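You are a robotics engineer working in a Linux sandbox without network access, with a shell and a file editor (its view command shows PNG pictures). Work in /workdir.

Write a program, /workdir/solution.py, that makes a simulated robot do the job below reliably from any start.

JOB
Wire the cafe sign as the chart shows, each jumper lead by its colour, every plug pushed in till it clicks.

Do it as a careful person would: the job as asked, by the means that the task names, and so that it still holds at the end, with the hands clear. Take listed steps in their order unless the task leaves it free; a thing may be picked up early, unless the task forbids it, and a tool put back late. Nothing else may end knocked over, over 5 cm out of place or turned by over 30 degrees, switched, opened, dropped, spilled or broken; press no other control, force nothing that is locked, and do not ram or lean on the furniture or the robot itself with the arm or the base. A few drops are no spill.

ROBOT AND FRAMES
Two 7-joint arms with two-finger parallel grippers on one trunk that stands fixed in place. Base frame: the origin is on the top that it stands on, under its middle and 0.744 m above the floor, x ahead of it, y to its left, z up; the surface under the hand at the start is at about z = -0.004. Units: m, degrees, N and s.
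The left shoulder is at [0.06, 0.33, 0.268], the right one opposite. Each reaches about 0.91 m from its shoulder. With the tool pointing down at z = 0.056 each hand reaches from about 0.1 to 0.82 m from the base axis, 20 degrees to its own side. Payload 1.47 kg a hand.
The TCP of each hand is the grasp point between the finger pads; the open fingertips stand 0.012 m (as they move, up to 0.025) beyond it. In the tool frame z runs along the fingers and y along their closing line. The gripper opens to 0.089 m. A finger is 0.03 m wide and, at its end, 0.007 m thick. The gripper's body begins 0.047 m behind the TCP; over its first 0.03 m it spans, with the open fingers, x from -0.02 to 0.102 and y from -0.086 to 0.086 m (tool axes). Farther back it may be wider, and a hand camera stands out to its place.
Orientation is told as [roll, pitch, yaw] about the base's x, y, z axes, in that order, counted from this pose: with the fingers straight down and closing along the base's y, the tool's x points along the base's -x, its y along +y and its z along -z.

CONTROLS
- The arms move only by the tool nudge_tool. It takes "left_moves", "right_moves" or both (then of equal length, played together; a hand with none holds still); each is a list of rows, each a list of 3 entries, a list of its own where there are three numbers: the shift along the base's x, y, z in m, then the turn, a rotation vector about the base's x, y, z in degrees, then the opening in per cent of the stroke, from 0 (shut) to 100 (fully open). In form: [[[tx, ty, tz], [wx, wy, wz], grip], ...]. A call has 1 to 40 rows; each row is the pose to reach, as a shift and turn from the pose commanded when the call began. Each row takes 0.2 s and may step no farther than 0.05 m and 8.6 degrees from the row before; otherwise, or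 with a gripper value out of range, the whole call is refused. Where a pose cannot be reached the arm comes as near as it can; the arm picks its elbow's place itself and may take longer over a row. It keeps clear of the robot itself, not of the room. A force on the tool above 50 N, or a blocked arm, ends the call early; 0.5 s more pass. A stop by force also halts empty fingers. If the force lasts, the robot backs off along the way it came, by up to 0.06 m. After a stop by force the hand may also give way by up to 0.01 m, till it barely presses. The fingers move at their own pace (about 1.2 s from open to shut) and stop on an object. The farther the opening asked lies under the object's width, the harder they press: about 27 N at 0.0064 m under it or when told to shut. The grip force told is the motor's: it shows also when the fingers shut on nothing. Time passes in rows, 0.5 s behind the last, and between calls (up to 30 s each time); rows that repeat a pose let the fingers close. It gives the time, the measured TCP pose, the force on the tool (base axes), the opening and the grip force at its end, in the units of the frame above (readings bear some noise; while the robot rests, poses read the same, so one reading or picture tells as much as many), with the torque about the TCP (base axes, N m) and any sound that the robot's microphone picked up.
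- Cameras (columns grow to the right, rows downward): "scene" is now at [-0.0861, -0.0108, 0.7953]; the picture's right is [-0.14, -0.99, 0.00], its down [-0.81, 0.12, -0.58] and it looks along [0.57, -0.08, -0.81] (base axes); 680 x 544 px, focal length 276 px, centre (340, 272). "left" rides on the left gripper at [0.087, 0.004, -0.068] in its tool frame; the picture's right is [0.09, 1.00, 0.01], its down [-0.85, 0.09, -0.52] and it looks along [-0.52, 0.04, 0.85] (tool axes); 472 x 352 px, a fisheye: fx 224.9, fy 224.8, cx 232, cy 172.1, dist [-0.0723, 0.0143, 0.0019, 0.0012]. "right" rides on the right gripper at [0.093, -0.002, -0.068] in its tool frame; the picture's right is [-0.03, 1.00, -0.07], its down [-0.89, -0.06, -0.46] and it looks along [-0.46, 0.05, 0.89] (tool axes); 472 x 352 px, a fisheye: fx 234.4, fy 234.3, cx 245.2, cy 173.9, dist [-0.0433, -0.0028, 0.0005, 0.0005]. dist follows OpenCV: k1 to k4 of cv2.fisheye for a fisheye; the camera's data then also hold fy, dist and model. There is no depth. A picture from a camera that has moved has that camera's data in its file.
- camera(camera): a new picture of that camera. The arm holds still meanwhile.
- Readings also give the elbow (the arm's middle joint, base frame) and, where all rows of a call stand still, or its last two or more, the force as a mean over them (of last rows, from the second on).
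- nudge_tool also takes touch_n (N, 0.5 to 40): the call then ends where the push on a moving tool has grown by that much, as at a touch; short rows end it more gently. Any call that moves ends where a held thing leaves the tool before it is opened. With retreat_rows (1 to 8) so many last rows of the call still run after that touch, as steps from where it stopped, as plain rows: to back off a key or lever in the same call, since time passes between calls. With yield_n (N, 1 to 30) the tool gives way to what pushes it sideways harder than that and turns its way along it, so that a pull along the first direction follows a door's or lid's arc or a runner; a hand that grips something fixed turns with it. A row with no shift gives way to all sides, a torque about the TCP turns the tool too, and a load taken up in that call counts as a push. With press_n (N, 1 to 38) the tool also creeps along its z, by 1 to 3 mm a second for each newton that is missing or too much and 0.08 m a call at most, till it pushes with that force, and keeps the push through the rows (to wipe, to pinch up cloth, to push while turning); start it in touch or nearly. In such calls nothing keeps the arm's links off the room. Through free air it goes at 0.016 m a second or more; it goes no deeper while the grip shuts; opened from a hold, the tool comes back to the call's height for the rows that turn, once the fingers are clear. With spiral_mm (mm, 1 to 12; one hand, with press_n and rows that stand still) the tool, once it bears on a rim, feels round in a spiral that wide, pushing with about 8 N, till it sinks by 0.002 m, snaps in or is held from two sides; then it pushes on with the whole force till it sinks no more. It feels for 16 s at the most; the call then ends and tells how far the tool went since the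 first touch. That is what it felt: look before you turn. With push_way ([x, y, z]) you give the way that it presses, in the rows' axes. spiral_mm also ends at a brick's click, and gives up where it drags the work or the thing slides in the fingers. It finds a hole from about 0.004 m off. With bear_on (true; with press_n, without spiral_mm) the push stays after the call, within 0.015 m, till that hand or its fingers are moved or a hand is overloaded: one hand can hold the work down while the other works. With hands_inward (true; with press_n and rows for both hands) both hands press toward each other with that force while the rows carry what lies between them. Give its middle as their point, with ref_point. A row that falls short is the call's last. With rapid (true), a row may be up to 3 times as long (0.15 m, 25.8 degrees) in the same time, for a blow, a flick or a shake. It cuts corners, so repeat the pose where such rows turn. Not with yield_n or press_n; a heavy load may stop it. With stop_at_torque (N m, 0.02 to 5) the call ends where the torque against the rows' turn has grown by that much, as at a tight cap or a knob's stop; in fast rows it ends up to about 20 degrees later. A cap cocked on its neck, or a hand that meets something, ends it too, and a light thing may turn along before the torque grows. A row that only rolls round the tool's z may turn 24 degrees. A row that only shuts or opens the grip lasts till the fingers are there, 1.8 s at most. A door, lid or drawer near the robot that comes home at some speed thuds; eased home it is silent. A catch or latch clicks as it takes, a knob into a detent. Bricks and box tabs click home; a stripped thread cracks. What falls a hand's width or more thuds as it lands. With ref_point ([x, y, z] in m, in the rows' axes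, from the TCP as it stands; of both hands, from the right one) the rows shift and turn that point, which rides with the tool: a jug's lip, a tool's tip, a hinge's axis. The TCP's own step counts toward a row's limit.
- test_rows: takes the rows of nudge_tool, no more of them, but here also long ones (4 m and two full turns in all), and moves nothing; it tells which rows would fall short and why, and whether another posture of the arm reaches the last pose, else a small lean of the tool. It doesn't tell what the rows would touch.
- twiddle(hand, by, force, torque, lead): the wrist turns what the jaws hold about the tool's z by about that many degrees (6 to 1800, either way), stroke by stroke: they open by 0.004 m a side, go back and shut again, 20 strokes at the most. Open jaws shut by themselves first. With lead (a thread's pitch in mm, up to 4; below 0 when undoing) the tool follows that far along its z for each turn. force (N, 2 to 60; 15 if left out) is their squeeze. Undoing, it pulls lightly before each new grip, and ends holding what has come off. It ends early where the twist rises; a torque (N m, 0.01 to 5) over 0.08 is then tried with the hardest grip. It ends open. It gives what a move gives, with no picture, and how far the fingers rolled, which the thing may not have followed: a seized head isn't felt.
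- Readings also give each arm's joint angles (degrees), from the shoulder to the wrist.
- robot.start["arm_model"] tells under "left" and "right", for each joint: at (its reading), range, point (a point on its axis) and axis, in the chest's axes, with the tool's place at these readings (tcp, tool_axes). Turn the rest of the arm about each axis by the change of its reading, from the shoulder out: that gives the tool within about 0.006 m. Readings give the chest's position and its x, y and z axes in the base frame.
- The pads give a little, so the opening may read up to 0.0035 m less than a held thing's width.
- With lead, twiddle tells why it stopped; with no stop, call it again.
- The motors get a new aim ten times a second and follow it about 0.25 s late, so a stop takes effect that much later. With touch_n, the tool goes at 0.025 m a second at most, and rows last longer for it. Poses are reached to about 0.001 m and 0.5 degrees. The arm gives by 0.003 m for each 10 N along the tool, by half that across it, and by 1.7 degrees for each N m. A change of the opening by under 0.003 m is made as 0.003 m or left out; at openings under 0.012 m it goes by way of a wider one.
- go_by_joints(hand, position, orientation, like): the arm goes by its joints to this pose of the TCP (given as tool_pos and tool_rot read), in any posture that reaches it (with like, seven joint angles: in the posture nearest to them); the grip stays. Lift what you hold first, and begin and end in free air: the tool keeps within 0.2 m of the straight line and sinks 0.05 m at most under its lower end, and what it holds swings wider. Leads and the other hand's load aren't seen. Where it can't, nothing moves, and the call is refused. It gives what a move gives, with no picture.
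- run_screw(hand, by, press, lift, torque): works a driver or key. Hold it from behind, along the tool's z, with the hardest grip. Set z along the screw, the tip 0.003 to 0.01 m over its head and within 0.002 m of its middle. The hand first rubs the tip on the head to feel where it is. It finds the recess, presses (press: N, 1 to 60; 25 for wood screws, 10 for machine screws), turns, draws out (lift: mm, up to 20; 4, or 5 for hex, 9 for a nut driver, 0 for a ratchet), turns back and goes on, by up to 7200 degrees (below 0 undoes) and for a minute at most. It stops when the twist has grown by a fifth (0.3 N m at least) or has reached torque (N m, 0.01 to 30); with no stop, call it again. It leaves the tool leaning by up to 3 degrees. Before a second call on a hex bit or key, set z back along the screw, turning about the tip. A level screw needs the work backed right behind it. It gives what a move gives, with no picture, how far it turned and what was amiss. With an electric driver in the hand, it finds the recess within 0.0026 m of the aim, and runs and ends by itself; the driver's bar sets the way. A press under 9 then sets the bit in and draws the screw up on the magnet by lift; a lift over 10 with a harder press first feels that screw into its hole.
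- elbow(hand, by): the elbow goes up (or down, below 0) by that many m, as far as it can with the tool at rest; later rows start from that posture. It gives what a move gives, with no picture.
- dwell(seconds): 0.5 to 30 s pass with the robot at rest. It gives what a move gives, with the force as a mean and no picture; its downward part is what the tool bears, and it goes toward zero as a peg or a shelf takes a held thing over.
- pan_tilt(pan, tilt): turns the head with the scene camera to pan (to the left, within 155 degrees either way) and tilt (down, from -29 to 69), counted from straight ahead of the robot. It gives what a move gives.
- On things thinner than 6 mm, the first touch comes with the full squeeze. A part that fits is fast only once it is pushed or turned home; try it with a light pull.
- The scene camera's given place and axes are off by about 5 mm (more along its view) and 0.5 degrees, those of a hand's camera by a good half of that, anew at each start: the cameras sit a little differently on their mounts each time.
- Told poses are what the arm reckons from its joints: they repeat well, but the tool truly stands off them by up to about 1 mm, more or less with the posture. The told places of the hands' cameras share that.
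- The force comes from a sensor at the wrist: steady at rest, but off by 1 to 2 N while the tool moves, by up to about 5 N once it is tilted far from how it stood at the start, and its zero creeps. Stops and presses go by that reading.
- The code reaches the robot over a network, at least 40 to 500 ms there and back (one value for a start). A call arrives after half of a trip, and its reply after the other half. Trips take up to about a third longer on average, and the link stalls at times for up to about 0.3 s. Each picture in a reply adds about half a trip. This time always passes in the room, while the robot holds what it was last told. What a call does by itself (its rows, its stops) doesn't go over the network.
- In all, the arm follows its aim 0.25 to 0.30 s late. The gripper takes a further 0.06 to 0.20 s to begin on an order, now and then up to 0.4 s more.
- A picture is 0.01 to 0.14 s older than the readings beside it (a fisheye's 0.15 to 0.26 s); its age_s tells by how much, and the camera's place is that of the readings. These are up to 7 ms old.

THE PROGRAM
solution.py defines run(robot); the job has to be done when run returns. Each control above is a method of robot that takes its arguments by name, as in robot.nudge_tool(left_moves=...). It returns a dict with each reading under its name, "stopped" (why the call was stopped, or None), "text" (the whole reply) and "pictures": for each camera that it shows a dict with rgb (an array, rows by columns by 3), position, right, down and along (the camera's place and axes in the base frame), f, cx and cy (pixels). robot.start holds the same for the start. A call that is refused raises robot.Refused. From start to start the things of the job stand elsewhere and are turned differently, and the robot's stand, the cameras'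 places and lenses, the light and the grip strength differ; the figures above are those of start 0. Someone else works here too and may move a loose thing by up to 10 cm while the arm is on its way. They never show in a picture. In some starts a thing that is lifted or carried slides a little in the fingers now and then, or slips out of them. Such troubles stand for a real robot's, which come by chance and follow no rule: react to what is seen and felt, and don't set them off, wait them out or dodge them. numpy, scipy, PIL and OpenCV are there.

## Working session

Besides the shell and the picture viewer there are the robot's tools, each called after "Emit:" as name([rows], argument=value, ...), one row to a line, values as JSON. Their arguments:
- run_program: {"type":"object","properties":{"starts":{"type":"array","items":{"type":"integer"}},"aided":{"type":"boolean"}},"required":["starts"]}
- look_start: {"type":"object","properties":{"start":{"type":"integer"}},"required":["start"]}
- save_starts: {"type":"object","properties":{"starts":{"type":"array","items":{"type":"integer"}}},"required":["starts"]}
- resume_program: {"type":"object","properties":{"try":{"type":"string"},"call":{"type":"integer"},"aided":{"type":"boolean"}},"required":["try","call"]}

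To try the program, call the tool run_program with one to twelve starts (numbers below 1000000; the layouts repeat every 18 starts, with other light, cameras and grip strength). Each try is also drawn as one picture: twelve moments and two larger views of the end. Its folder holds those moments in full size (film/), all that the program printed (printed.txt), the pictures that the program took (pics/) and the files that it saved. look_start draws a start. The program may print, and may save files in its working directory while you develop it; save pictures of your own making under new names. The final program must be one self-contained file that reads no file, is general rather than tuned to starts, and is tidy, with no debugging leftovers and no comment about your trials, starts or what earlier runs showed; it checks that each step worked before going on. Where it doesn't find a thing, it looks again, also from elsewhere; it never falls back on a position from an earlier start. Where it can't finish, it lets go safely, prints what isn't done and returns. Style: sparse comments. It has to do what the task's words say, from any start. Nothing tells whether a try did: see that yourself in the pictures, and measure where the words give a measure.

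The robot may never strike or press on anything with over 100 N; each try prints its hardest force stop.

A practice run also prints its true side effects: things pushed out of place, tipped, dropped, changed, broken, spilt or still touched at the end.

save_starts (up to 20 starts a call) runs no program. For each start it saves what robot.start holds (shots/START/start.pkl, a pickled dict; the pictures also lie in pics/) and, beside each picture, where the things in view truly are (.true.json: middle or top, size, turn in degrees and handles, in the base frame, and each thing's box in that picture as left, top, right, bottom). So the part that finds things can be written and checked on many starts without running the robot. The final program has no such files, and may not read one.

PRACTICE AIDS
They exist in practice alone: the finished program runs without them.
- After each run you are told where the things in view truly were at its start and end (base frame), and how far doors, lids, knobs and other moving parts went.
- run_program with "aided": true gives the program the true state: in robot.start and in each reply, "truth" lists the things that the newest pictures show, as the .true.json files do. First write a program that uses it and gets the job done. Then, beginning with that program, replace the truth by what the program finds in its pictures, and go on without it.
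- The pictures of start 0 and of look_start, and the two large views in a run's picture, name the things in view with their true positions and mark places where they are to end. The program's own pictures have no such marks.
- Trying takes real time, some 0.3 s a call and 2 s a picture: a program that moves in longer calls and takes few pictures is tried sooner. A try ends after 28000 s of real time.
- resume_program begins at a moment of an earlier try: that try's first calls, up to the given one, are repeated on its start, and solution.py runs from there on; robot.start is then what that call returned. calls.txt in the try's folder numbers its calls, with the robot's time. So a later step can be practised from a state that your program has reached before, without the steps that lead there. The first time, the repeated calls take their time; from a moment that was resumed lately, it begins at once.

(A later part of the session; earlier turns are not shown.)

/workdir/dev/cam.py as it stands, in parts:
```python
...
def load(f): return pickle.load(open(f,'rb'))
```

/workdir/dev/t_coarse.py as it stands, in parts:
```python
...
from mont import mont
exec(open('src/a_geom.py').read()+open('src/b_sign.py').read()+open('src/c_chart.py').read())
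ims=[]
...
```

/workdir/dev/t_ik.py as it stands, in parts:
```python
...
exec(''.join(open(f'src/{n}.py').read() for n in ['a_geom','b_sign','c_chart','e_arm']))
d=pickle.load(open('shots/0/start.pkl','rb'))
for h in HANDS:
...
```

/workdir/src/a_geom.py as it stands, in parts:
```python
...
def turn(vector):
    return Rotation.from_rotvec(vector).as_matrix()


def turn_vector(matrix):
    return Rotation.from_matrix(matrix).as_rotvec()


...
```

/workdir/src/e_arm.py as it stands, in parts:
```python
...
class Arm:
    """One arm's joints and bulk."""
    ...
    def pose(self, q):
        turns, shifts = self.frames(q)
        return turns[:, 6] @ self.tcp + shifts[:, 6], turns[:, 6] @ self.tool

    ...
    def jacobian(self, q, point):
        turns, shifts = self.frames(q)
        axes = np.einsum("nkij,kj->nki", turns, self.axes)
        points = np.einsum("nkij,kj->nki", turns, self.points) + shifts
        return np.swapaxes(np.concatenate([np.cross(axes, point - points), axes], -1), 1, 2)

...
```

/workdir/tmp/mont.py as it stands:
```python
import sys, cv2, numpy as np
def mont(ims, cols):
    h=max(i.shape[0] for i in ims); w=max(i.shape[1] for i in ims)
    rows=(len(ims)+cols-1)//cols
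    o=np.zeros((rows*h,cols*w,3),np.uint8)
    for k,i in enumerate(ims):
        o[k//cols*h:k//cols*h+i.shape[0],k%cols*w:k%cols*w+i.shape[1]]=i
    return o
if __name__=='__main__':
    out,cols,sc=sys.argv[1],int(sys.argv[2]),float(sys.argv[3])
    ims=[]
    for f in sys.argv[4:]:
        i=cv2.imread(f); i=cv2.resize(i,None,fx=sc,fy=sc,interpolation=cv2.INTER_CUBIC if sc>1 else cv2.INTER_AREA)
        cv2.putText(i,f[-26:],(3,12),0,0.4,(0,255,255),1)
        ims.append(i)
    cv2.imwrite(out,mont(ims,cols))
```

```bash
cd /workdir && cat src/c_chart.py src/e_arm.py dev/base.py dev/cam.py
```

```text
# ---------------------------------------------------------------- the chart

CHART_WIDTH, CHART_HEIGHT, CHART_DEPTH, CHART_LEAN = 0.42, 0.30, 0.19, np.radians(29)


class Chart:
    """The chart's panel: the middle of its lower edge and its turn."""

    def __init__(self, origin, yaw):
        self.origin, self.yaw = np.array(origin, float), yaw
        self.ahead, self.across = heading(yaw), heading(yaw + np.pi / 2)
        self.rise = UP * np.cos(CHART_LEAN) - self.ahead * np.sin(CHART_LEAN)

    def place(self, across, up):
        return self.origin + across * self.across + up * self.rise

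    def boxes(self):
        panel = np.column_stack([self.across, self.rise, np.cross(self.across, self.rise)])
        return [(self.place(0, CHART_HEIGHT / 2), panel, np.array([CHART_WIDTH / 2, CHART_HEIGHT / 2, 0.004])),
                (self.origin - 0.15 * self.ahead + 0.1 * UP, turn(self.yaw * UP), np.array([0.04, 0.14, 0.1]))]


def find_chart(view, table=-0.005):
    """The chart's rough place from its outline as the head sees it, and the outline's strength."""
    shade = blur(np.log(view.rgb.min(-1) + 25), 1.0)
    slopes = [cv2.Sobel(shade, cv2.CV_32F, 1, 0) / 8, cv2.Sobel(shade, cv2.CV_32F, 0, 1) / 8]
    spots = np.array(list(itertools.product(np.arange(0.19, 0.38, 0.004), np.arange(-0.18, 0.18, 0.004), [table])))
    along = np.linspace(0.04, 0.96, 16)[:, None]
    best = (-1.0, None)
    for yaw in np.radians(np.arange(-30, 30.1, 1.0)):
        shape = Chart([0, 0, 0], yaw)
        top, foot = shape.place(0, CHART_HEIGHT), -CHART_DEPTH * shape.ahead
        half = shape.across * CHART_WIDTH / 2
        score = 0
        for a, b in ((top - half, top + half), (top + half, half), (-half, top - half), (half, -half),
                     (foot - half, foot + half)):
            points = spots[:, None] + a + along * (b - a)
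            way = unit(view.pixel(spots + b) - view.pixel(spots + a))
            gx, gy = (view.sample(points, s) for s in slopes)
            score = score + np.abs(np.clip(gx * way[:, 1:] - gy * way[:, :1], -0.1, 0.1).mean(1))
        if score.max() > best[0]:
            best = (score.max(), Chart(spots[score.argmax()], yaw))
    return best[1], best[0]


# ---------------------------------------------------------------- the arms

def spin(axis, angles):
    k = np.cross(np.eye(3), axis)
    return np.eye(3) + np.sin(angles)[:, None, None] * k + (1 - np.cos(angles))[:, None, None] * (k @ k)


def dot(a, b):
    return (a * b).sum(-1)


def twists(axes):
    """For a chain of square axes, the angle at each between its two neighbours."""
    before, at, after = axes[..., :-2, :], axes[..., 1:-1, :], axes[..., 2:, :]
    return np.arctan2(dot(np.cross(before, after), at), dot(before, after))


def gaps(a, radii_a, b, radii_b):
    """The least gap between two sets of balls."""
    square = dot(a, a)[..., :, None] + dot(b, b)[..., None, :] - 2 * a @ np.swapaxes(b, -1, -2)
    return (np.sqrt(np.maximum(square, 0)) - radii_a[:, None] - radii_b).min((-1, -2))


class Arm:
    """One arm's joints and bulk."""

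    def __init__(self, hand, start):
        model = start["arm_model"][hand]
        chest, frame = np.array(start["chest position"]), np.array(start["chest axes"])
        self.mirror = -SIDE[hand]
        self.zero = np.radians(model["at"])
        self.low, self.high = np.radians(model["range"]).T
        self.points = chest + np.array(model["point"]) @ frame
        self.axes = unit(np.array(model["axis"]) @ frame)
        self.tcp = chest + np.array(model["tcp"]) @ frame
        self.tool = (np.array(model["tool_axes"]) @ frame).T
        view = View(start["pictures"][hand])
        place, axes = told_pose(start, hand)
        self.eye, self.sight = (view.eye - place) @ axes, axes.T @ view.axes
        self._shape_links()
        self._shape_hand()

    def _shape_links(self):
        a = self.axes * self.mirror
        shoulder, elbow, wrist, flange = self.points[[1, 3, 5, 6]]
        capsules = [
            (0, shoulder - 0.2 * UP, shoulder, 0.06, 4),
            (1, shoulder + 0.08 * a[1], shoulder + 0.08 * a[1] + 0.13 * a[2], 0.05, 3),
            (1, shoulder + 0.025 * a[1] + 0.115 * a[2], shoulder - 0.01 * a[1] + 0.11 * a[2], 0.056, 2),
            (2, shoulder + 0.17 * a[2], elbow, 0.053, 3),
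            (3, elbow - 0.065 * a[3], wrist - 0.28 * a[4] - 0.07 * a[3], 0.052, 3),
            (3, wrist - 0.27 * a[4], wrist - 0.16 * a[4], 0.053, 3),
            (4, wrist - 0.12 * a[4] - 0.03 * a[5], wrist - 0.07 * a[5], 0.043, 3),
            (5, wrist - 0.02 * a[5], (wrist + flange) / 2 - 0.04 * a[6], 0.045, 2),
            (5, flange - 0.11 * a[6], flange - 0.02 * a[6], 0.042, 3)]
        self.link = np.concatenate([[link] * n for link, _, _, _, n in capsules])
        self.balls = np.concatenate([np.linspace(p, q, n) for _, p, q, _, n in capsules])
        self.radii = np.concatenate([[r] * n for _, _, _, r, n in capsules])

    def _shape_hand(self):
        camera = self.eye - 0.012 * self.sight[:, 2]
        balls = [(*camera, 0.021), (*(camera + (0.03, 0, -0.125)) / 2, 0.012), (0, 0, -0.145, 0.04),
                 (-0.046, 0, -0.093, 0.018), (-0.046, 0, -0.11, 0.018)]
        for s in (-1, 1):
            balls += [(0, s * 0.02, -0.08, 0.033), (0, s * 0.015, -0.11, 0.038),
                      (0, s * 0.03, -0.025, 0.018), (0, s * 0.047, -0.05, 0.018)]
        self.hand_balls, self.hand_radii = np.array(balls)[:, :3], np.array(balls)[:, 3]

    def frames(self, q):
        """Each link's turn and shift from the model's posture, for rows of joint angles."""
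        q = np.atleast_2d(q)
        turns, shifts = [np.broadcast_to(np.eye(3), (len(q), 3, 3))], [np.zeros((len(q), 3))]
        for point, axis, angles in zip(self.points, self.axes, (q - self.zero).T):
            turns.append(turns[-1] @ spin(axis, angles))
            shifts.append(shifts[-1] + (turns[-2] - turns[-1]) @ point)
        return np.stack(turns[1:], 1), np.stack(shifts[1:], 1)

    def pose(self, q):
        turns, shifts = self.frames(q)
        return turns[:, 6] @ self.tcp + shifts[:, 6], turns[:, 6] @ self.tool

    def bulk(self, q):
        """The middles of the links' balls and of the hand's balls."""
        turns, shifts = self.frames(q)
        links = np.einsum("nmij,mj->nmi", turns[:, self.link], self.balls) + shifts[:, self.link]
        hand = (self.tcp + self.hand_balls @ self.tool.T) @ np.swapaxes(turns[:, 6], 1, 2) + shifts[:, 6:]
        return links, hand

    def jacobian(self, q, point):
        turns, shifts = self.frames(q)
        axes = np.einsum("nkij,kj->nki", turns, self.axes)
        points = np.einsum("nkij,kj->nki", turns, self.points) + shifts
        return np.swapaxes(np.concatenate([np.cross(axes, point - points), axes], -1), 1, 2)

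    def _axes_at(self, place, axes, swivel, roll):
        """The joints' axes for a swivel of the elbow and a roll of the wrist about the tool."""
        a = self.axes * self.mirror
        shoulder, elbow, wrist = self.points[[1, 3, 5]]
        upper, fore, z = elbow - shoulder, wrist - elbow, axes[:, 2]
        a6 = np.cos(roll)[..., None] * axes[:, 0] + np.sin(roll)[..., None] * axes[:, 1]
        back = wrist - self.tcp
        span = place + (back @ a[6]) * z + (back @ np.cross(a[5], a[6])) * np.cross(a6, z) - shoulder
        reach, way = norm(span), unit(span)
        level = unit(np.cross(way, UP))
        a4 = np.cos(swivel)[..., None] * level + np.sin(swivel)[..., None] * np.cross(way, level)

        def limb(this, other, axis, sign):
            cosine = (this @ this + reach ** 2 - other @ other) / (2 * norm(this) * reach)
            angle = np.arccos(np.where(abs(cosine) < 1, cosine, np.nan)) + np.arccos(unit(this) @ axis)
            return np.cos(angle)[..., None] * way + sign * np.sin(angle)[..., None] * np.cross(a4, way)

        return limb(upper, fore, a[2], 1), -self.mirror * a4, limb(fore, upper, a[4], -1), a6

    def postures(self, place, axes):
        """Joint angles, spread over all postures with the elbow up or out, that give this pose."""
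        step = np.radians(10)
        swivel, roll = np.meshgrid(np.arange(-12, 13) * step, np.arange(37) * step, indexing="ij")
        skew = dot(*self._axes_at(place, axes, swivel, roll)[2:])
        roots = []
        for i, j in ((1, 0), (0, 1)):
            here, there = skew[:25 - i, :37 - j], skew[i:, j:]
            hit = np.nonzero(here * there < 0)
            part = step * here[hit] / (here[hit] - there[hit])
            roots.append([swivel[hit] + i * part, roll[hit] + j * part])
        a3, a4, a5, a6 = self._axes_at(place, axes, *np.hstack(roots))
        ahead = heading(0)
        model = twists(np.vstack([ahead, self.axes * self.mirror, self.tool[:, 0]]))
        found = []
        for flip in (1, -1):
            chain = np.broadcast_arrays(ahead, UP, flip * unit(np.cross(UP, a3)), a3, a4, a5, a6, axes[:, 2], axes[:, 0])
            found.append(wrap(self.zero + self.mirror * (twists(np.stack(chain, 1)) - model)))
        q = np.vstack(found)
        return q[np.all((q > self.low + 0.06) & (q < self.high - 0.06), 1)]


def told_pose(reply, hand):
    angles = Rotation.from_euler("xyz", reply[hand + "_tool_rot"], degrees=True)
    return np.array(reply[hand + "_tool_pos"], float), angles.as_matrix() @ TOOL_DOWN

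import numpy as np, cv2, pickle, time
from scipy.spatial.transform import Rotation as Rot
DOWN = np.diag([-1.0, 1.0, -1.0])
def rpy2R(r): return Rot.from_euler('xyz', r, degrees=True).as_matrix() @ DOWN
def R2rpy(R): return Rot.from_matrix(R @ DOWN).as_euler('xyz', degrees=True)
class Bot:
    def __init__(s, robot):
        s.r = robot; s.last = robot.start; s.grip = {h: min(100, s.last[h+'_opening']/0.0888*100) for h in ('left','right')}; s.n = 0
    def pose(s, h): return np.array(s.last[h+'_tool_pos']), rpy2R(s.last[h+'_tool_rot'])
    def upd(s, r):
        s.last = {**s.last, **r}; return r
    def move(s, h, p=None, R=None, grip=None, step=0.04, turn=7, hold=0, **kw):
        p0, R0 = s.pose(h)
        p = p0 if p is None else np.array(p, float); R = R0 if R is None else R
        if grip is not None: s.grip[h] = grip
        d = p - p0; w = Rot.from_matrix(R @ R0.T).as_rotvec(degrees=True)
        n = int(max(1, np.ceil(np.linalg.norm(d)/step), np.ceil(np.linalg.norm(w)/turn)))
        rows = [[(d*k/n).tolist(), (w*k/n).tolist(), float(s.grip[h])] for k in range(1, n+1)]
        rows += [rows[-1]]*hold
        r = s.upd(s.r.nudge_tool(**{h+'_moves': rows}, **kw))
        p1, R1 = s.pose(h)
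        print(h, 'to', p.round(4), 'err', (p1-p).round(4), np.degrees(Rot.from_matrix(R1@R.T).magnitude()).round(2), 'F', r[h+'_contact_force'], 'T', r[h+'_ft_torque'], 'op', r[h+'_opening'], r[h+'_grasp_force'], r['stopped'], r[h+'_joint angles'], list(r.get('pictures', {})))
        return r
    def joints(s, h, p, R, like=None):
        kw = {} if like is None else {'like': list(map(float, like))}
        r = s.upd(s.r.go_by_joints(hand=h, position=list(map(float, p)), orientation=R2rpy(R).tolist(), **kw))
        print(h, 'joints', r[h+'_tool_pos'], r[h+'_joint angles'], r['stopped'])
        return r
    def snap(s, cam, name=None):
        r = s.upd(s.r.camera(camera=cam)); pic = dict(r['pictures'][cam])
        pic['poses'] = {h: s.pose(h) for h in ('left', 'right')}; pic['truth'] = r.get('truth'); pic['cam'] = cam
        s.n += 1
        pickle.dump(pic, open(f'p{s.n:03d}_{name or cam}.pkl', 'wb'))
        return pic
import numpy as np, cv2, pickle
def axes(p): return np.array([p['right'],p['down'],p['along']],float)
def project(p,P):
    c=(np.asarray(P,float)-p['position'])@axes(p).T
    if p.get('dist') is None:
        return np.stack([p['cx']+p['f']*c[...,0]/c[...,2],p['cy']+p['f']*c[...,1]/c[...,2]],-1)
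    r=np.hypot(c[...,0],c[...,1])+1e-12; t=np.arctan2(r,c[...,2]); k=p['dist']; t2=t*t
    d=t*(1+t2*(k[0]+t2*(k[1]+t2*(k[2]+t2*k[3]))))/r
    return np.stack([p['cx']+p['f']*d*c[...,0],p['cy']+p['fy']*d*c[...,1]],-1)
def ray(p,uv):
    uv=np.asarray(uv,float); x=(uv[...,0]-p['cx'])/p['f']; y=(uv[...,1]-p['cy'])/p.get('fy',p['f'])
    if p.get('dist') is None:
        c=np.stack([x,y,np.ones_like(x)],-1); c/=np.linalg.norm(c,axis=-1,keepdims=True); return c@axes(p)
    d=np.hypot(x,y)+1e-12; t=d.copy(); k=p['dist']
    for _ in range(20):
        t2=t*t; t=d/(1+t2*(k[0]+t2*(k[1]+t2*(k[2]+t2*k[3]))))
    return np.stack([np.sin(t)*x/d,np.sin(t)*y/d,np.cos(t)],-1)@axes(p)
def tri(obs):
    A=np.zeros((3,3));b=np.zeros(3)
    for p,uv in obs:
        d=ray(p,uv);M=np.eye(3)-np.outer(d,d);A+=M;b+=M@p['position']
    return np.linalg.solve(A,b)
def rect(p,o,u,v,ur,vr,res):
    U,V=np.meshgrid(np.arange(ur[0],ur[1],res),np.arange(vr[0],vr[1],res))
    uv=project(p,np.array(o)+U[...,None]*np.array(u)+V[...,None]*np.array(v)).astype(np.float32)
    return cv2.remap(np.ascontiguousarray(p['rgb'][...,::-1]),uv[...,0],uv[...,1],cv2.INTER_CUBIC)
def grid(im,ur,vr,res,st):
    o=im.copy()
    for u in np.arange(np.ceil(ur[0]/st)*st,ur[1],st):
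        x=int(round((u-ur[0])/res));cv2.line(o,(x,0),(x,im.shape[0]),(255,255,0),1)
    for v in np.arange(np.ceil(vr[0]/st)*st,vr[1],st):
        y=int(round((v-vr[0])/res));cv2.line(o,(0,y),(im.shape[1],y),(255,255,0),1)
    o=cv2.addWeighted(o,0.3,im,0.7,0)
    for u in np.arange(np.ceil(ur[0]/st)*st,ur[1],st): cv2.putText(o,'%d'%round(u*1000),(int((u-ur[0])/res)-8,12),0,0.35,(0,255,255),1)
    for v in np.arange(np.ceil(vr[0]/st)*st,vr[1],st): cv2.putText(o,'%d'%round(v*1000),(2,int((v-vr[0])/res)+4),0,0.35,(0,255,255),1)
    return o
def load(f): return pickle.load(open(f,'rb'))
```

View /workdir/start0/pics/000_scene.png

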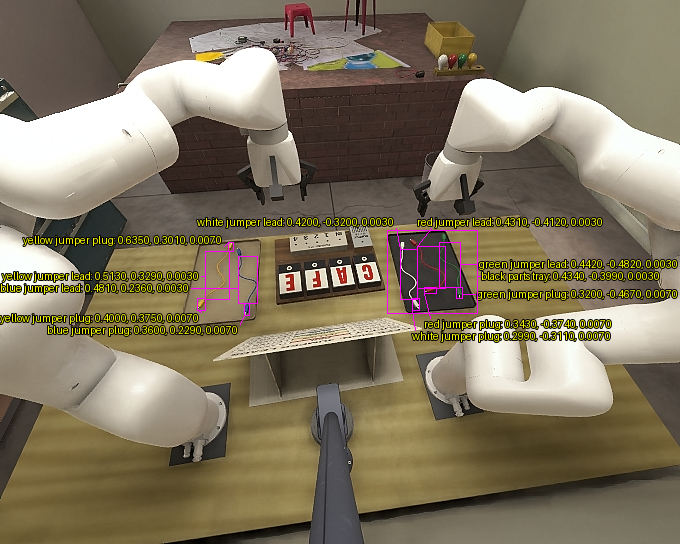

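```bash
cd /workdir && for d in runs/*; do echo $d; ls $d; done; cat dev/e3.py dev/e4.py; cat shots/0/pics/*scene*.true.json | head -c 5000; ls shots/0/pics
```

```text
runs/002_start0
calls.txt
film
film.png
p001_chart.pkl
p002_board.pkl
p003_board.pkl
p004_board.pkl
p005_plug.pkl
p006_plug.pkl
p007_grip.pkl
p008_scene.pkl
pics
printed.txt
solution.py
runs/003_start0
calls.txt
film
film.png
p001_scene.pkl
p002_right.pkl
p003_right.pkl
p004_right.pkl
p005_right.pkl
p006_left.pkl
p007_right.pkl
p008_left.pkl
p009_scene.pkl
p010_right.pkl
p011_left.pkl
p012_scene.pkl
p013_right.pkl
p014_left.pkl
p015_scene.pkl
pics
printed.txt
solution.py
runs/004_start0
calls.txt
film
film.png
p001_left.pkl
p002_right.pkl
p003_right.pkl
p004_right.pkl
p005_right.pkl
p006_left.pkl
p007_right.pkl
p008_left.pkl
p009_right.pkl
p010_left.pkl
p011_right.pkl
p012_left.pkl
p013_right.pkl
p014_left.pkl
p015_right.pkl
p016_left.pkl
p017_scene.pkl
pics
printed.txt
solution.py
runs/005_start0
calls.txt
film
film.png
p001_right.pkl
p002_left.pkl
p003_right.pkl
p004_left.pkl
pics
printed.txt
solution.py
runs/006_start0
calls.txt
film
film.png
p001_right.pkl
p002_right.pkl
p003_left.pkl
p004_right.pkl
p005_left.pkl
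pics
printed.txt
solution.py
runs/007_start0
calls.txt
film
film.png
p001_right.pkl
p002_right.pkl
p003_right.pkl
p004_right.pkl
p005_right.pkl
p006_right.pkl
p007_right.pkl
p008_right.pkl
p009_right.pkl
p010_right.pkl
p011_left.pkl
pics
printed.txt
solution.py
def run(robot):
    b = Bot(robot); h = 'right'
    th = 52; az = 24
    R = tilted(az, th); a = np.array([np.cos(np.radians(az)), np.sin(np.radians(az)), 0])
    corner = np.array([-0.015, 0, 0.0245])
    c = np.array([0.553, -0.383, 0.001]) - 0.011*a
    p = c - R@corner
    b.move('left', [0.58, -0.02, 0.12], rpy2R([-40, 0, 0])); b.snap('left')
    b.move(h, [0.56, -0.22, 0.12], rpy2R([0, 10, 0])); b.snap(h)
    b.move(h, [0.5, -0.35, 0.2], grip=30)
    show(b.joints(h, p+[0, 0, 0.12], R))
    b.move(h, p+[0, 0, 0.006], R)
    show(b.move(h, p+[0, 0, -0.005], R, step=0.001, touch_n=3))
    b.move(h, b.pose(h)[0]+[0, 0, 0.001], R)
    show(b.move(h, grip=0)); plugs(b.snap(h), 'red')
    p1, R1 = b.pose(h)
    tip = R1.T @ (np.array([0.553, -0.383, 0.0068]) + 0.021*a - p1); tip[1] = 0; print('tip', tip)
    b.move(h, p+[0, 0, 0.1], R)
    b.move(h, p+[0, 0.05, 0.14], tilted(az, th-90))
    R = tilted(-90, th-90); S = np.array([0.556, -0.186, 0.042])
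    b.move(h, S+[0, 0, 0.08]-R@tip, R); plugs(b.snap(h), 'red')
    b.move(h, S+[0, 0, 0.02]-R@tip, R); plugs(b.snap(h), 'red'); b.snap('left')
    b.move(h, S+[0, 0, 0.003]-R@tip, R); plugs(b.snap(h), 'red'); b.snap('left')
    show(b.move(h, hold=10, press_n=30, spiral_mm=6, push_way=[0, 0, -1])); plugs(b.snap(h), 'red'); b.snap('left')
    show(b.move(h, hold=10, press_n=38, push_way=[0, 0, -1])); plugs(b.snap(h), 'red'); b.snap('left')
    show(b.move(h, grip=30)); plugs(b.snap(h), 'red'); b.snap('left')
    show(b.move(h, b.pose(h)[0]-0.06*R[:, 2])); plugs(b.snap(h), 'red'); b.snap('left'); b.snap('scene')
def line(r):
    print(r['t'], r['right_tool_pos'], r['right_tool_rot'], r['right_contact_force'], r['right_ft_torque'], r['right_opening']); show(r)
def run(robot):
    b = Bot(robot); h = 'right'; b.grip[h] = 0
    tip = b.pose(h)[1] @ np.array([0.0091, 0, 0.0459])
    f0 = np.array(robot.start['right_contact_force'])
    r = b.upd(robot.nudge_tool(right_moves=[[[0, 0, 0], [0, 0, 0], 0]]*10, press_n=8, spiral_mm=5, push_way=[0, 0, -1], ref_point=tip.tolist())); line(r)
    for k in range(26):
        f = np.array(r['right_contact_force']) - f0
        dz = -0.0015 if np.hypot(*f[:2]) < 2.5 else 0
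        r = b.upd(robot.nudge_tool(right_moves=[[[f[0]*0.00025, f[1]*0.00025, dz], [0, 0, 0], 0]]*3)); line(r)
        if k % 3 == 0: plugs(b.snap(h), 'red')
        if r['right_contact_force'][2] > 36 or 'click' in r['text']: break
    plugs(b.snap(h), 'red'); b.snap('left')
    print('\n'*3000)
{"time_s": 0.0, "things": [{"name": "red jumper lead", "centre": [0.431, -0.412, 0.003], "corners": [[0.535, -0.39, 0.006], [0.535, -0.39, 0.006], [0.347, -0.393, 0.007], [0.37, -0.433, 0.003]], "top_z": 0.007, "box": [417, 246, 445, 288]}, {"name": "red jumper plug", "centre": [0.553, -0.383, 0.007], "size": [0.012, 0.012, 0.042], "yaw": 114.0, "tilt": 90, "foot_top_z": [0.0, 0.013]}, {"name": "red jumper plug", "centre": [0.343, -0.374, 0.007], "size": [0.012, 0.012, 0.042], "yaw": 13.0, "tilt": 89, "foot_top_z": [0.0, 0.013], "box": [424, 287, 436, 293]}, {"name": "yellow jumper lead", "centre": [0.513, 0.329, 0.003], "corners": [[0.616, 0.306, 0.006], [0.417, 0.366, 0.006], [0.417, 0.366, 0.006], [0.616, 0.306, 0.006]], "top_z": 0.007, "box": [205, 251, 229, 299]}, {"name": "yellow jumper plug", "centre": [0.635, 0.301, 0.007], "size": [0.012, 0.012, 0.042], "yaw": 74.0, "tilt": 90, "foot_top_z": [0.0, 0.013], "box": [228, 242, 233, 251]}, {"name": "yellow jumper plug", "centre": [0.4, 0.375, 0.007], "size": [0.012, 0.012, 0.042], "yaw": 62.0, "tilt": 90, "foot_top_z": [0.0, 0.013], "box": [197, 298, 205, 310]}, {"name": "green jumper lead", "centre": [0.442, -0.482, 0.003], "corners": [[0.543, -0.498, 0.006], [0.543, -0.498, 0.006], [0.339, -0.472, 0.006], [0.339, -0.472, 0.006]], "top_z": 0.007, "box": [439, 242, 460, 287]}, {"name": "green jumper plug", "centre": [0.561, -0.504, 0.007], "size": [0.012, 0.012, 0.042], "yaw": 71.0, "tilt": 90, "foot_top_z": [0.0, 0.013]}, {"name":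 "green jumper plug", "centre": [0.32, -0.467, 0.007], "size": [0.012, 0.012, 0.042], "yaw": 74.0, "tilt": 90, "foot_top_z": [0.0, 0.013], "box": [456, 287, 462, 298]}, {"name": "blue jumper lead", "centre": [0.481, 0.236, 0.003], "corners": [[0.584, 0.262, 0.006], [0.584, 0.262, 0.006], [0.379, 0.226, 0.006], [0.379, 0.226, 0.006]], "top_z": 0.007, "box": [238, 256, 257, 303]}, {"name": "blue jumper plug", "centre": [0.602, 0.267, 0.007], "size": [0.012, 0.012, 0.042], "yaw": 104.0, "tilt": 90, "foot_top_z": [0.0, 0.013]}, {"name": "blue jumper plug", "centre": [0.36, 0.229, 0.007], "size": [0.012, 0.012, 0.042], "yaw": 83.0, "tilt": 90, "foot_top_z": [0.0, 0.013], "box": [244, 303, 249, 315]}, {"name": "white jumper lead", "centre": [0.42, -0.32, 0.003], "corners": [[0.528, -0.332, 0.006], [0.528, -0.332, 0.006], [0.317, -0.306, 0.006], [0.317, -0.306, 0.006]], "top_z": 0.007, "box": [400, 249, 417, 299]}, {"name": "white jumper plug", "centre": [0.547, -0.337, 0.007], "size": [0.012, 0.012, 0.042], "yaw": 74.0, "tilt": 90, "foot_top_z": [0.0, 0.013]}, {"name": "white jumper plug", "centre": [0.299, -0.311, 0.007], "size": [0.012, 0.012, 0.042], "yaw": 105.0, "tilt": 90, "foot_top_z": [0.0, 0.013], "box": [412, 298, 419, 310]}, {"name": "black parts tray", "centre": [0.434, -0.399, 0.003], "size": [0.23, 0.335, 0.014], "yaw": 87.0, "tilt": 0, "foot_top_z": [-0.004, 0.01], "box": [387, 230, 477, 313]}]}000_left.json
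000_left.png
000_left.true.json
000_right.json
000_right.png
000_right.true.json
000_scene.json
000_scene.png
000_scene.true.json
```

```bash
cd /workdir && ls runs/002_start0/pics runs/004_start0/pics | head -80; python3 - <<'E'
import sys; sys.path.insert(0,'tmp'); sys.path.insert(0,'dev')
from mont import mont
from cam import load
import cv2
fs=['runs/002_start0/p001_chart.pkl','runs/002_start0/p002_board.pkl','runs/002_start0/p003_board.pkl','runs/002_start0/p004_board.pkl','runs/002_start0/p005_plug.pkl','runs/002_start0/p006_plug.pkl','runs/004_start0/p003_right.pkl','runs/004_start0/p005_right.pkl','runs/004_start0/p008_left.pkl']
cv2.imwrite('tmp/a.png',mont([load(f)['rgb'][...,::-1] for f in fs],3))
E
```

```text
runs/002_start0/pics:
000_left.json
000_left.png
000_right.json
000_right.png
000_scene.json
000_scene.png
002_left.json
002_left.png
004_left.json
004_left.png
007_left.json
007_left.png
009_left.json
009_left.png
011_right.json
011_right.png
014_right.json
014_right.png
019_left.json
019_left.png
020_scene.json
020_scene.png

runs/004_start0/pics:
000_left.json
000_left.png
000_right.json
000_right.png
000_scene.json
000_scene.png
002_left.json
002_left.png
004_right.json
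004_right.png
013_right.json
013_right.png
018_right.json
018_right.png
021_right.json
021_right.png
022_left.json
022_left.png
024_right.json
024_right.png
025_left.json
025_left.png
028_right.json
028_right.png
029_left.json
029_left.png
031_right.json
031_right.png
032_left.json
032_left.png
035_right.json
035_right.png
036_left.json
036_left.png
038_right.json
038_right.png
039_left.json
039_left.png
040_scene.json
040_scene.png
```

View /workdir/tmp/a.png

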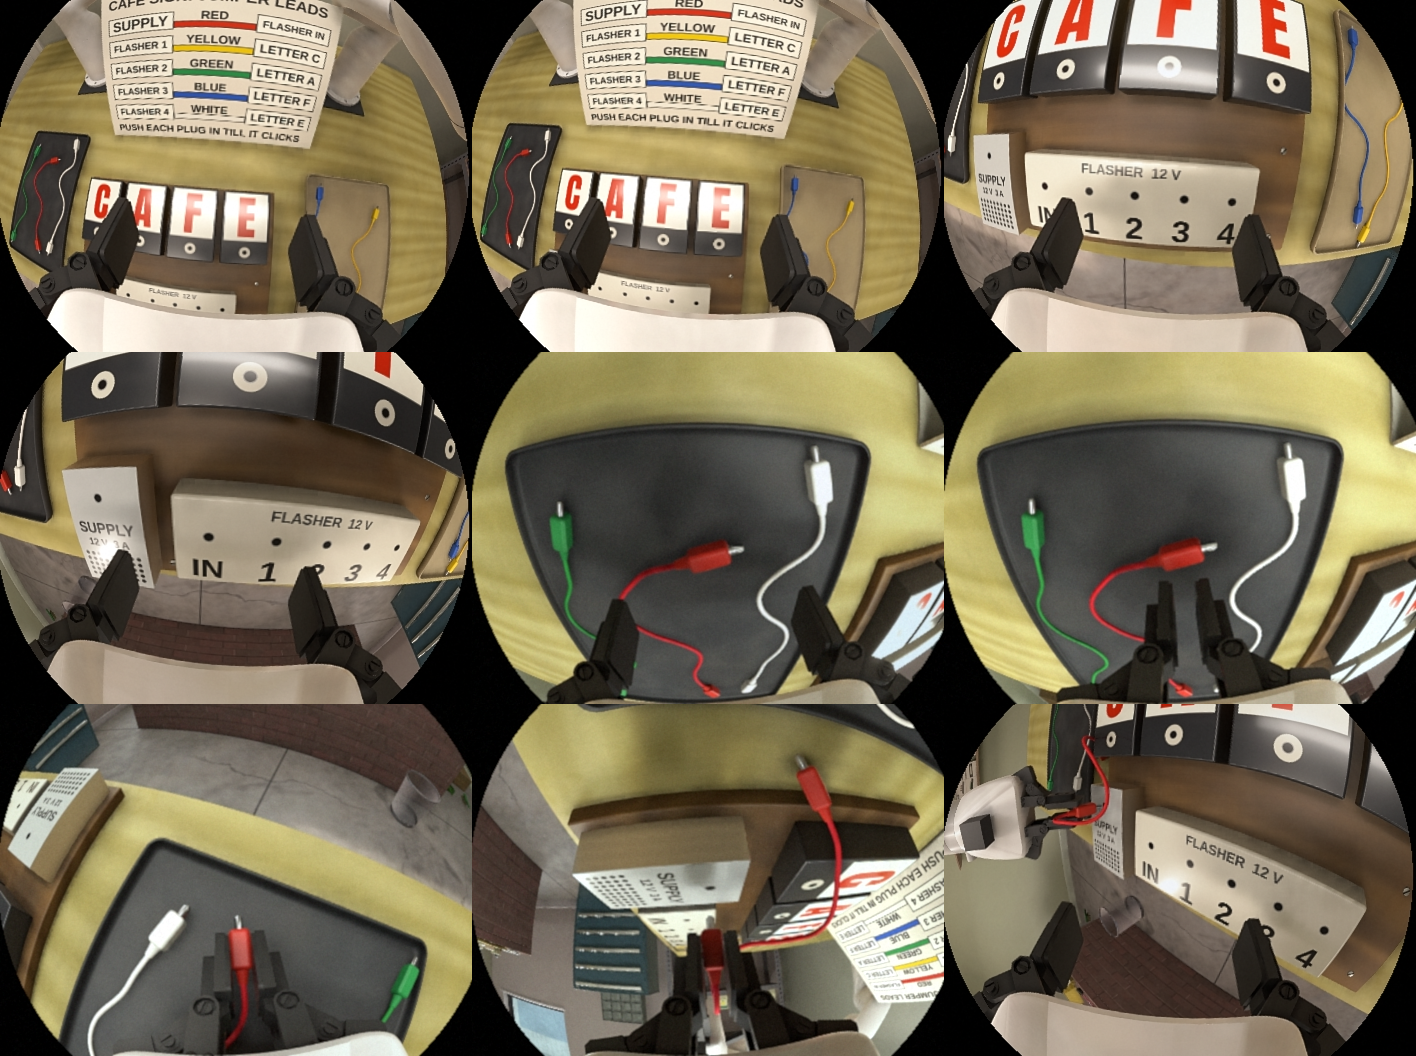

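```bash
cd /workdir && cat dev/t_ik.py | head -20; python3 - <<'E'
import pickle,re,ast
src=''.join(open('src/'+f).read() for f in ['a_geom.py','b_sign.py','c_chart.py','e_arm.py']); exec(src)
s=pickle.load(open('shots/0/start.pkl','rb'))
print(s['arm_model']['left']['range'], s['arm_model']['right']['range'])
print([k for k in s])
arm=Arm('right',s)
qs=[s['right_joint angles']]
for l in open('runs/004_start0/printed.txt'):
    if l.startswith('right to') or l.startswith('right joints'):
        m=re.findall(r'\[[-0-9., ]+\]',l)
        q=[x for x in m if x.count(',')==6]
        qs.append((l.split()[1],ast.literal_eval(q[0])))
prev=np.radians(qs[0])
for kind,q in qs[1:]:
    q=np.radians(q)
    if kind=='to':
        (p0,p1),(R0,R1)=arm.pose(np.array([prev,q]))
        w=turn_vector(R1@R0.T); c=prev[None].copy()
        for t in np.linspace(0,1,21)[1:]:
            for _ in range(2):
                p,R=arm.pose(c); miss=np.hstack([p0+t*(p1-p0)-p,turn_vector(turn(t*w)@R0@np.swapaxes(R,1,2))])
                j=arm.jacobian(c,p[:,None]); c=c+(np.linalg.pinv(j)@miss[...,None])[...,0]
        print(np.degrees(q).round(0), 'moved',np.degrees(abs(q-prev).max()).round(0),'err',np.degrees(q-c[0]).round(1))
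    prev=q
E
python3 - <<'E'
import json,glob
names=set()
for f in glob.glob('/workdir/shots/*/pics/*.true.json'):
    for t in json.load(open(f))['things']: names.add(t['name'])
print(names)
E
tail -30 runs/004_start0/calls.txt | cut -c1-200
```

```text
import sys,pickle,json,time,re
exec(''.join(open(f'src/{n}.py').read() for n in ['a_geom','b_sign','c_chart','e_arm']))
d=pickle.load(open('shots/0/start.pkl','rb'))
for h in HANDS:
    arm=Arm(h,d)
    for p,R in [told_pose(d,h),(np.array([0.53,SIDE[h]*0.39,0.03]),tool_axes(0.4,0.9))]:
        t=time.time(); q=arm.postures(p,R); dt=time.time()-t
        P,RR=arm.pose(q)
        print(h,len(q),dt,np.percentile(norm(P-p),[50,90,100]),np.degrees(norm(turn_vector(RR@R.T))).max(), np.degrees(np.abs(q-arm.zero).max(1).min()))
arm=Arm('right',d)
for q,p in [([74.0, -43.6, -88.8, 155.1, 18.4, -12.7, -73.1],[0.5345, -0.3911, 0.1482]),([141.5, -29.2, -140.9, 104.9, 17.5, 69.4, 56.7],[0.5494,-0.2508,0.1398]),([53.7, 38.5, -61.9, 116.8, 76.3, 76.8, 42.9],[0.5552,-0.2073,0.0867])]:
    print(arm.pose(np.radians(q))[0]-p)
arm=Arm('left',d)
ch=Chart([0.2685,-0.003,-0.004],0)
for q in [[20.2, 61.8, 16.8, 21.3, 18.0, 140.6, -136.1],[21.3, 54.6, 14.6, 54.6, -1.4, 89.1, -148.3],[32.4, 50.5, 11.9, 65.6, -10.1, 65.0, -135.7],[-50.4, 80.5, 85.6, 134.1, -2.4, 6.7, -174.6],[25.6, 2.1, 9.5, 93.4, -0.3, 84.6, -144.9]]:
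    L,H=arm.bulk(np.radians(q)); g=box_distance(L[0],ch.boxes()[0])-arm.radii; print(g.min(),g.argmin())
for s in range(18):
    d=pickle.load(open(f'shots/{s}/start.pkl','rb')); ch,_=find_chart(View(d['pictures']['scene']))
    o=[]
    for h in HANDS:
[[-175.0, 175.0], [-116.0, 118.0], [-175.0, 175.0], [-3.0, 181.0], [-175.0, 175.0], [-95.0, 178.0], [-175.0, 175.0]] [[-175.0, 175.0], [-116.0, 118.0], [-175.0, 175.0], [-3.0, 181.0], [-175.0, 175.0], [-95.0, 178.0], [-175.0, 175.0]]
['stopped', 'text', 't', 'left_tool_pos', 'left_tool_rot', 'left_contact_force', 'left_ft_torque', 'left_opening', 'left_grasp_force', 'left_joint angles', 'left_elbow', 'right_tool_pos', 'right_tool_rot', 'right_contact_force', 'right_ft_torque', 'right_opening', 'right_grasp_force', 'right_joint angles', 'right_elbow', 'chest position', 'chest axes', 'head pan, tilt', 'pictures', 'arm_model']
[ 139.  -42. -115.  103.  -35.   72. -144.] moved 70.0 err [-0.5 -0.8  0.9 -0.1 -0.9  0.5  0.6]
[ 101.  -28.  -93.  114.  -26.   77. -161.] moved 38.0 err [-0.  -0.4  0.2 -0.  -0.4  0.2  0.3]
[  90.  -65. -111.  151.   17.  -28.  -93.] moved 24.0 err [ 0.2  0.6 -0.5  0.1 -1.4  0.2  1.5]
[  91.  -66. -112.  151.   17.  -30.  -93.] moved 1.0 err [ 0.   0.1 -0.   0.  -0.1  0.   0.1]
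[  90.  -66. -112.  150.   16.  -28.  -93.] moved 1.0 err [ 0.   0.  -0.   0.  -0.1  0.   0.1]
[  90.  -66. -112.  150.   16.  -28.  -93.] moved 0.0 err [ 0. -0. -0. -0. -0. -0.  0.]
[ 78. -48. -92. 155.  25. -16. -82.] moved 20.0 err [-0.   0.3 -0.3  0.1 -1.5  0.1  1.4]
[ 39.  45. -50.  80.  12. 102. -37.] moved 118.0 err [-0.5 -0.5  1.   0.  -0.6 -0.1  0.5]
[ 59.  31. -70. 115.  68.  80.  51.] moved 88.0 err [ 0.7  0.9 -1.1 -0.1  0.7  0.8 -0.3]
[ 54.  37. -64. 116.  74.  78.  45.] moved 7.0 err [ 0.1  0.2 -0.2 -0.   0.1  0.2 -0. ]
[ 54.  38. -62. 117.  76.  77.  43.] moved 2.0 err [-0.2 -0.3  0.3  0.  -0.2 -0.3  0.1]
[ 42.  40. -54. 114.  80.  84.  35.] moved 11.0 err [-1.4 -1.3  1.9  0.1 -1.1 -1.5  0.2]
[ 40.  42. -53. 113.  80.  86.  35.] moved 2.0 err [-0.2 -0.2  0.3  0.  -0.2 -0.2  0. ]
[ 40.  41. -52. 113.  80.  85.  35.] moved 0.0 err [-0.3 -0.3  0.4  0.  -0.2 -0.3  0. ]
[ 40.  38. -57. 113.  75.  87.  35.] moved 5.0 err [ 0.4  0.3 -0.5 -0.   0.3  0.4 -0.1]
{'red jumper lead', 'yellow jumper plug', 'wiring chart', 'green jumper lead', 'green jumper plug', 'cafe sign board', 'white jumper lead', 'blue jumper plug', 'red jumper plug', 'white jumper plug', 'yellow jumper lead', 'black parts tray', 'blue jumper lead'}
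5 6.2 s nudge_tool
6 8.7 s go_by_joints
7 10.7 s nudge_tool
8 13.4 s nudge_tool
9 15.0 s nudge_tool
10 16.4 s nudge_tool
11 16.6 s camera
12 17.9 s nudge_tool
13 21.1 s nudge_tool
14 25.1 s nudge_tool
15 25.2 s camera
16 26.3 s nudge_tool
17 26.4 s camera
18 26.6 s camera
19 27.6 s nudge_tool
20 27.7 s camera
21 27.8 s camera
22 39.6 s nudge_tool
23 39.7 s camera
24 39.9 s camera
25 42.8 s nudge_tool
26 42.9 s camera
27 43.0 s camera
28 44.7 s nudge_tool
29 44.9 s camera
30 45.0 s camera
31 46.3 s nudge_tool
32 46.4 s camera
33 46.5 s camera
34 46.7 s camera
```

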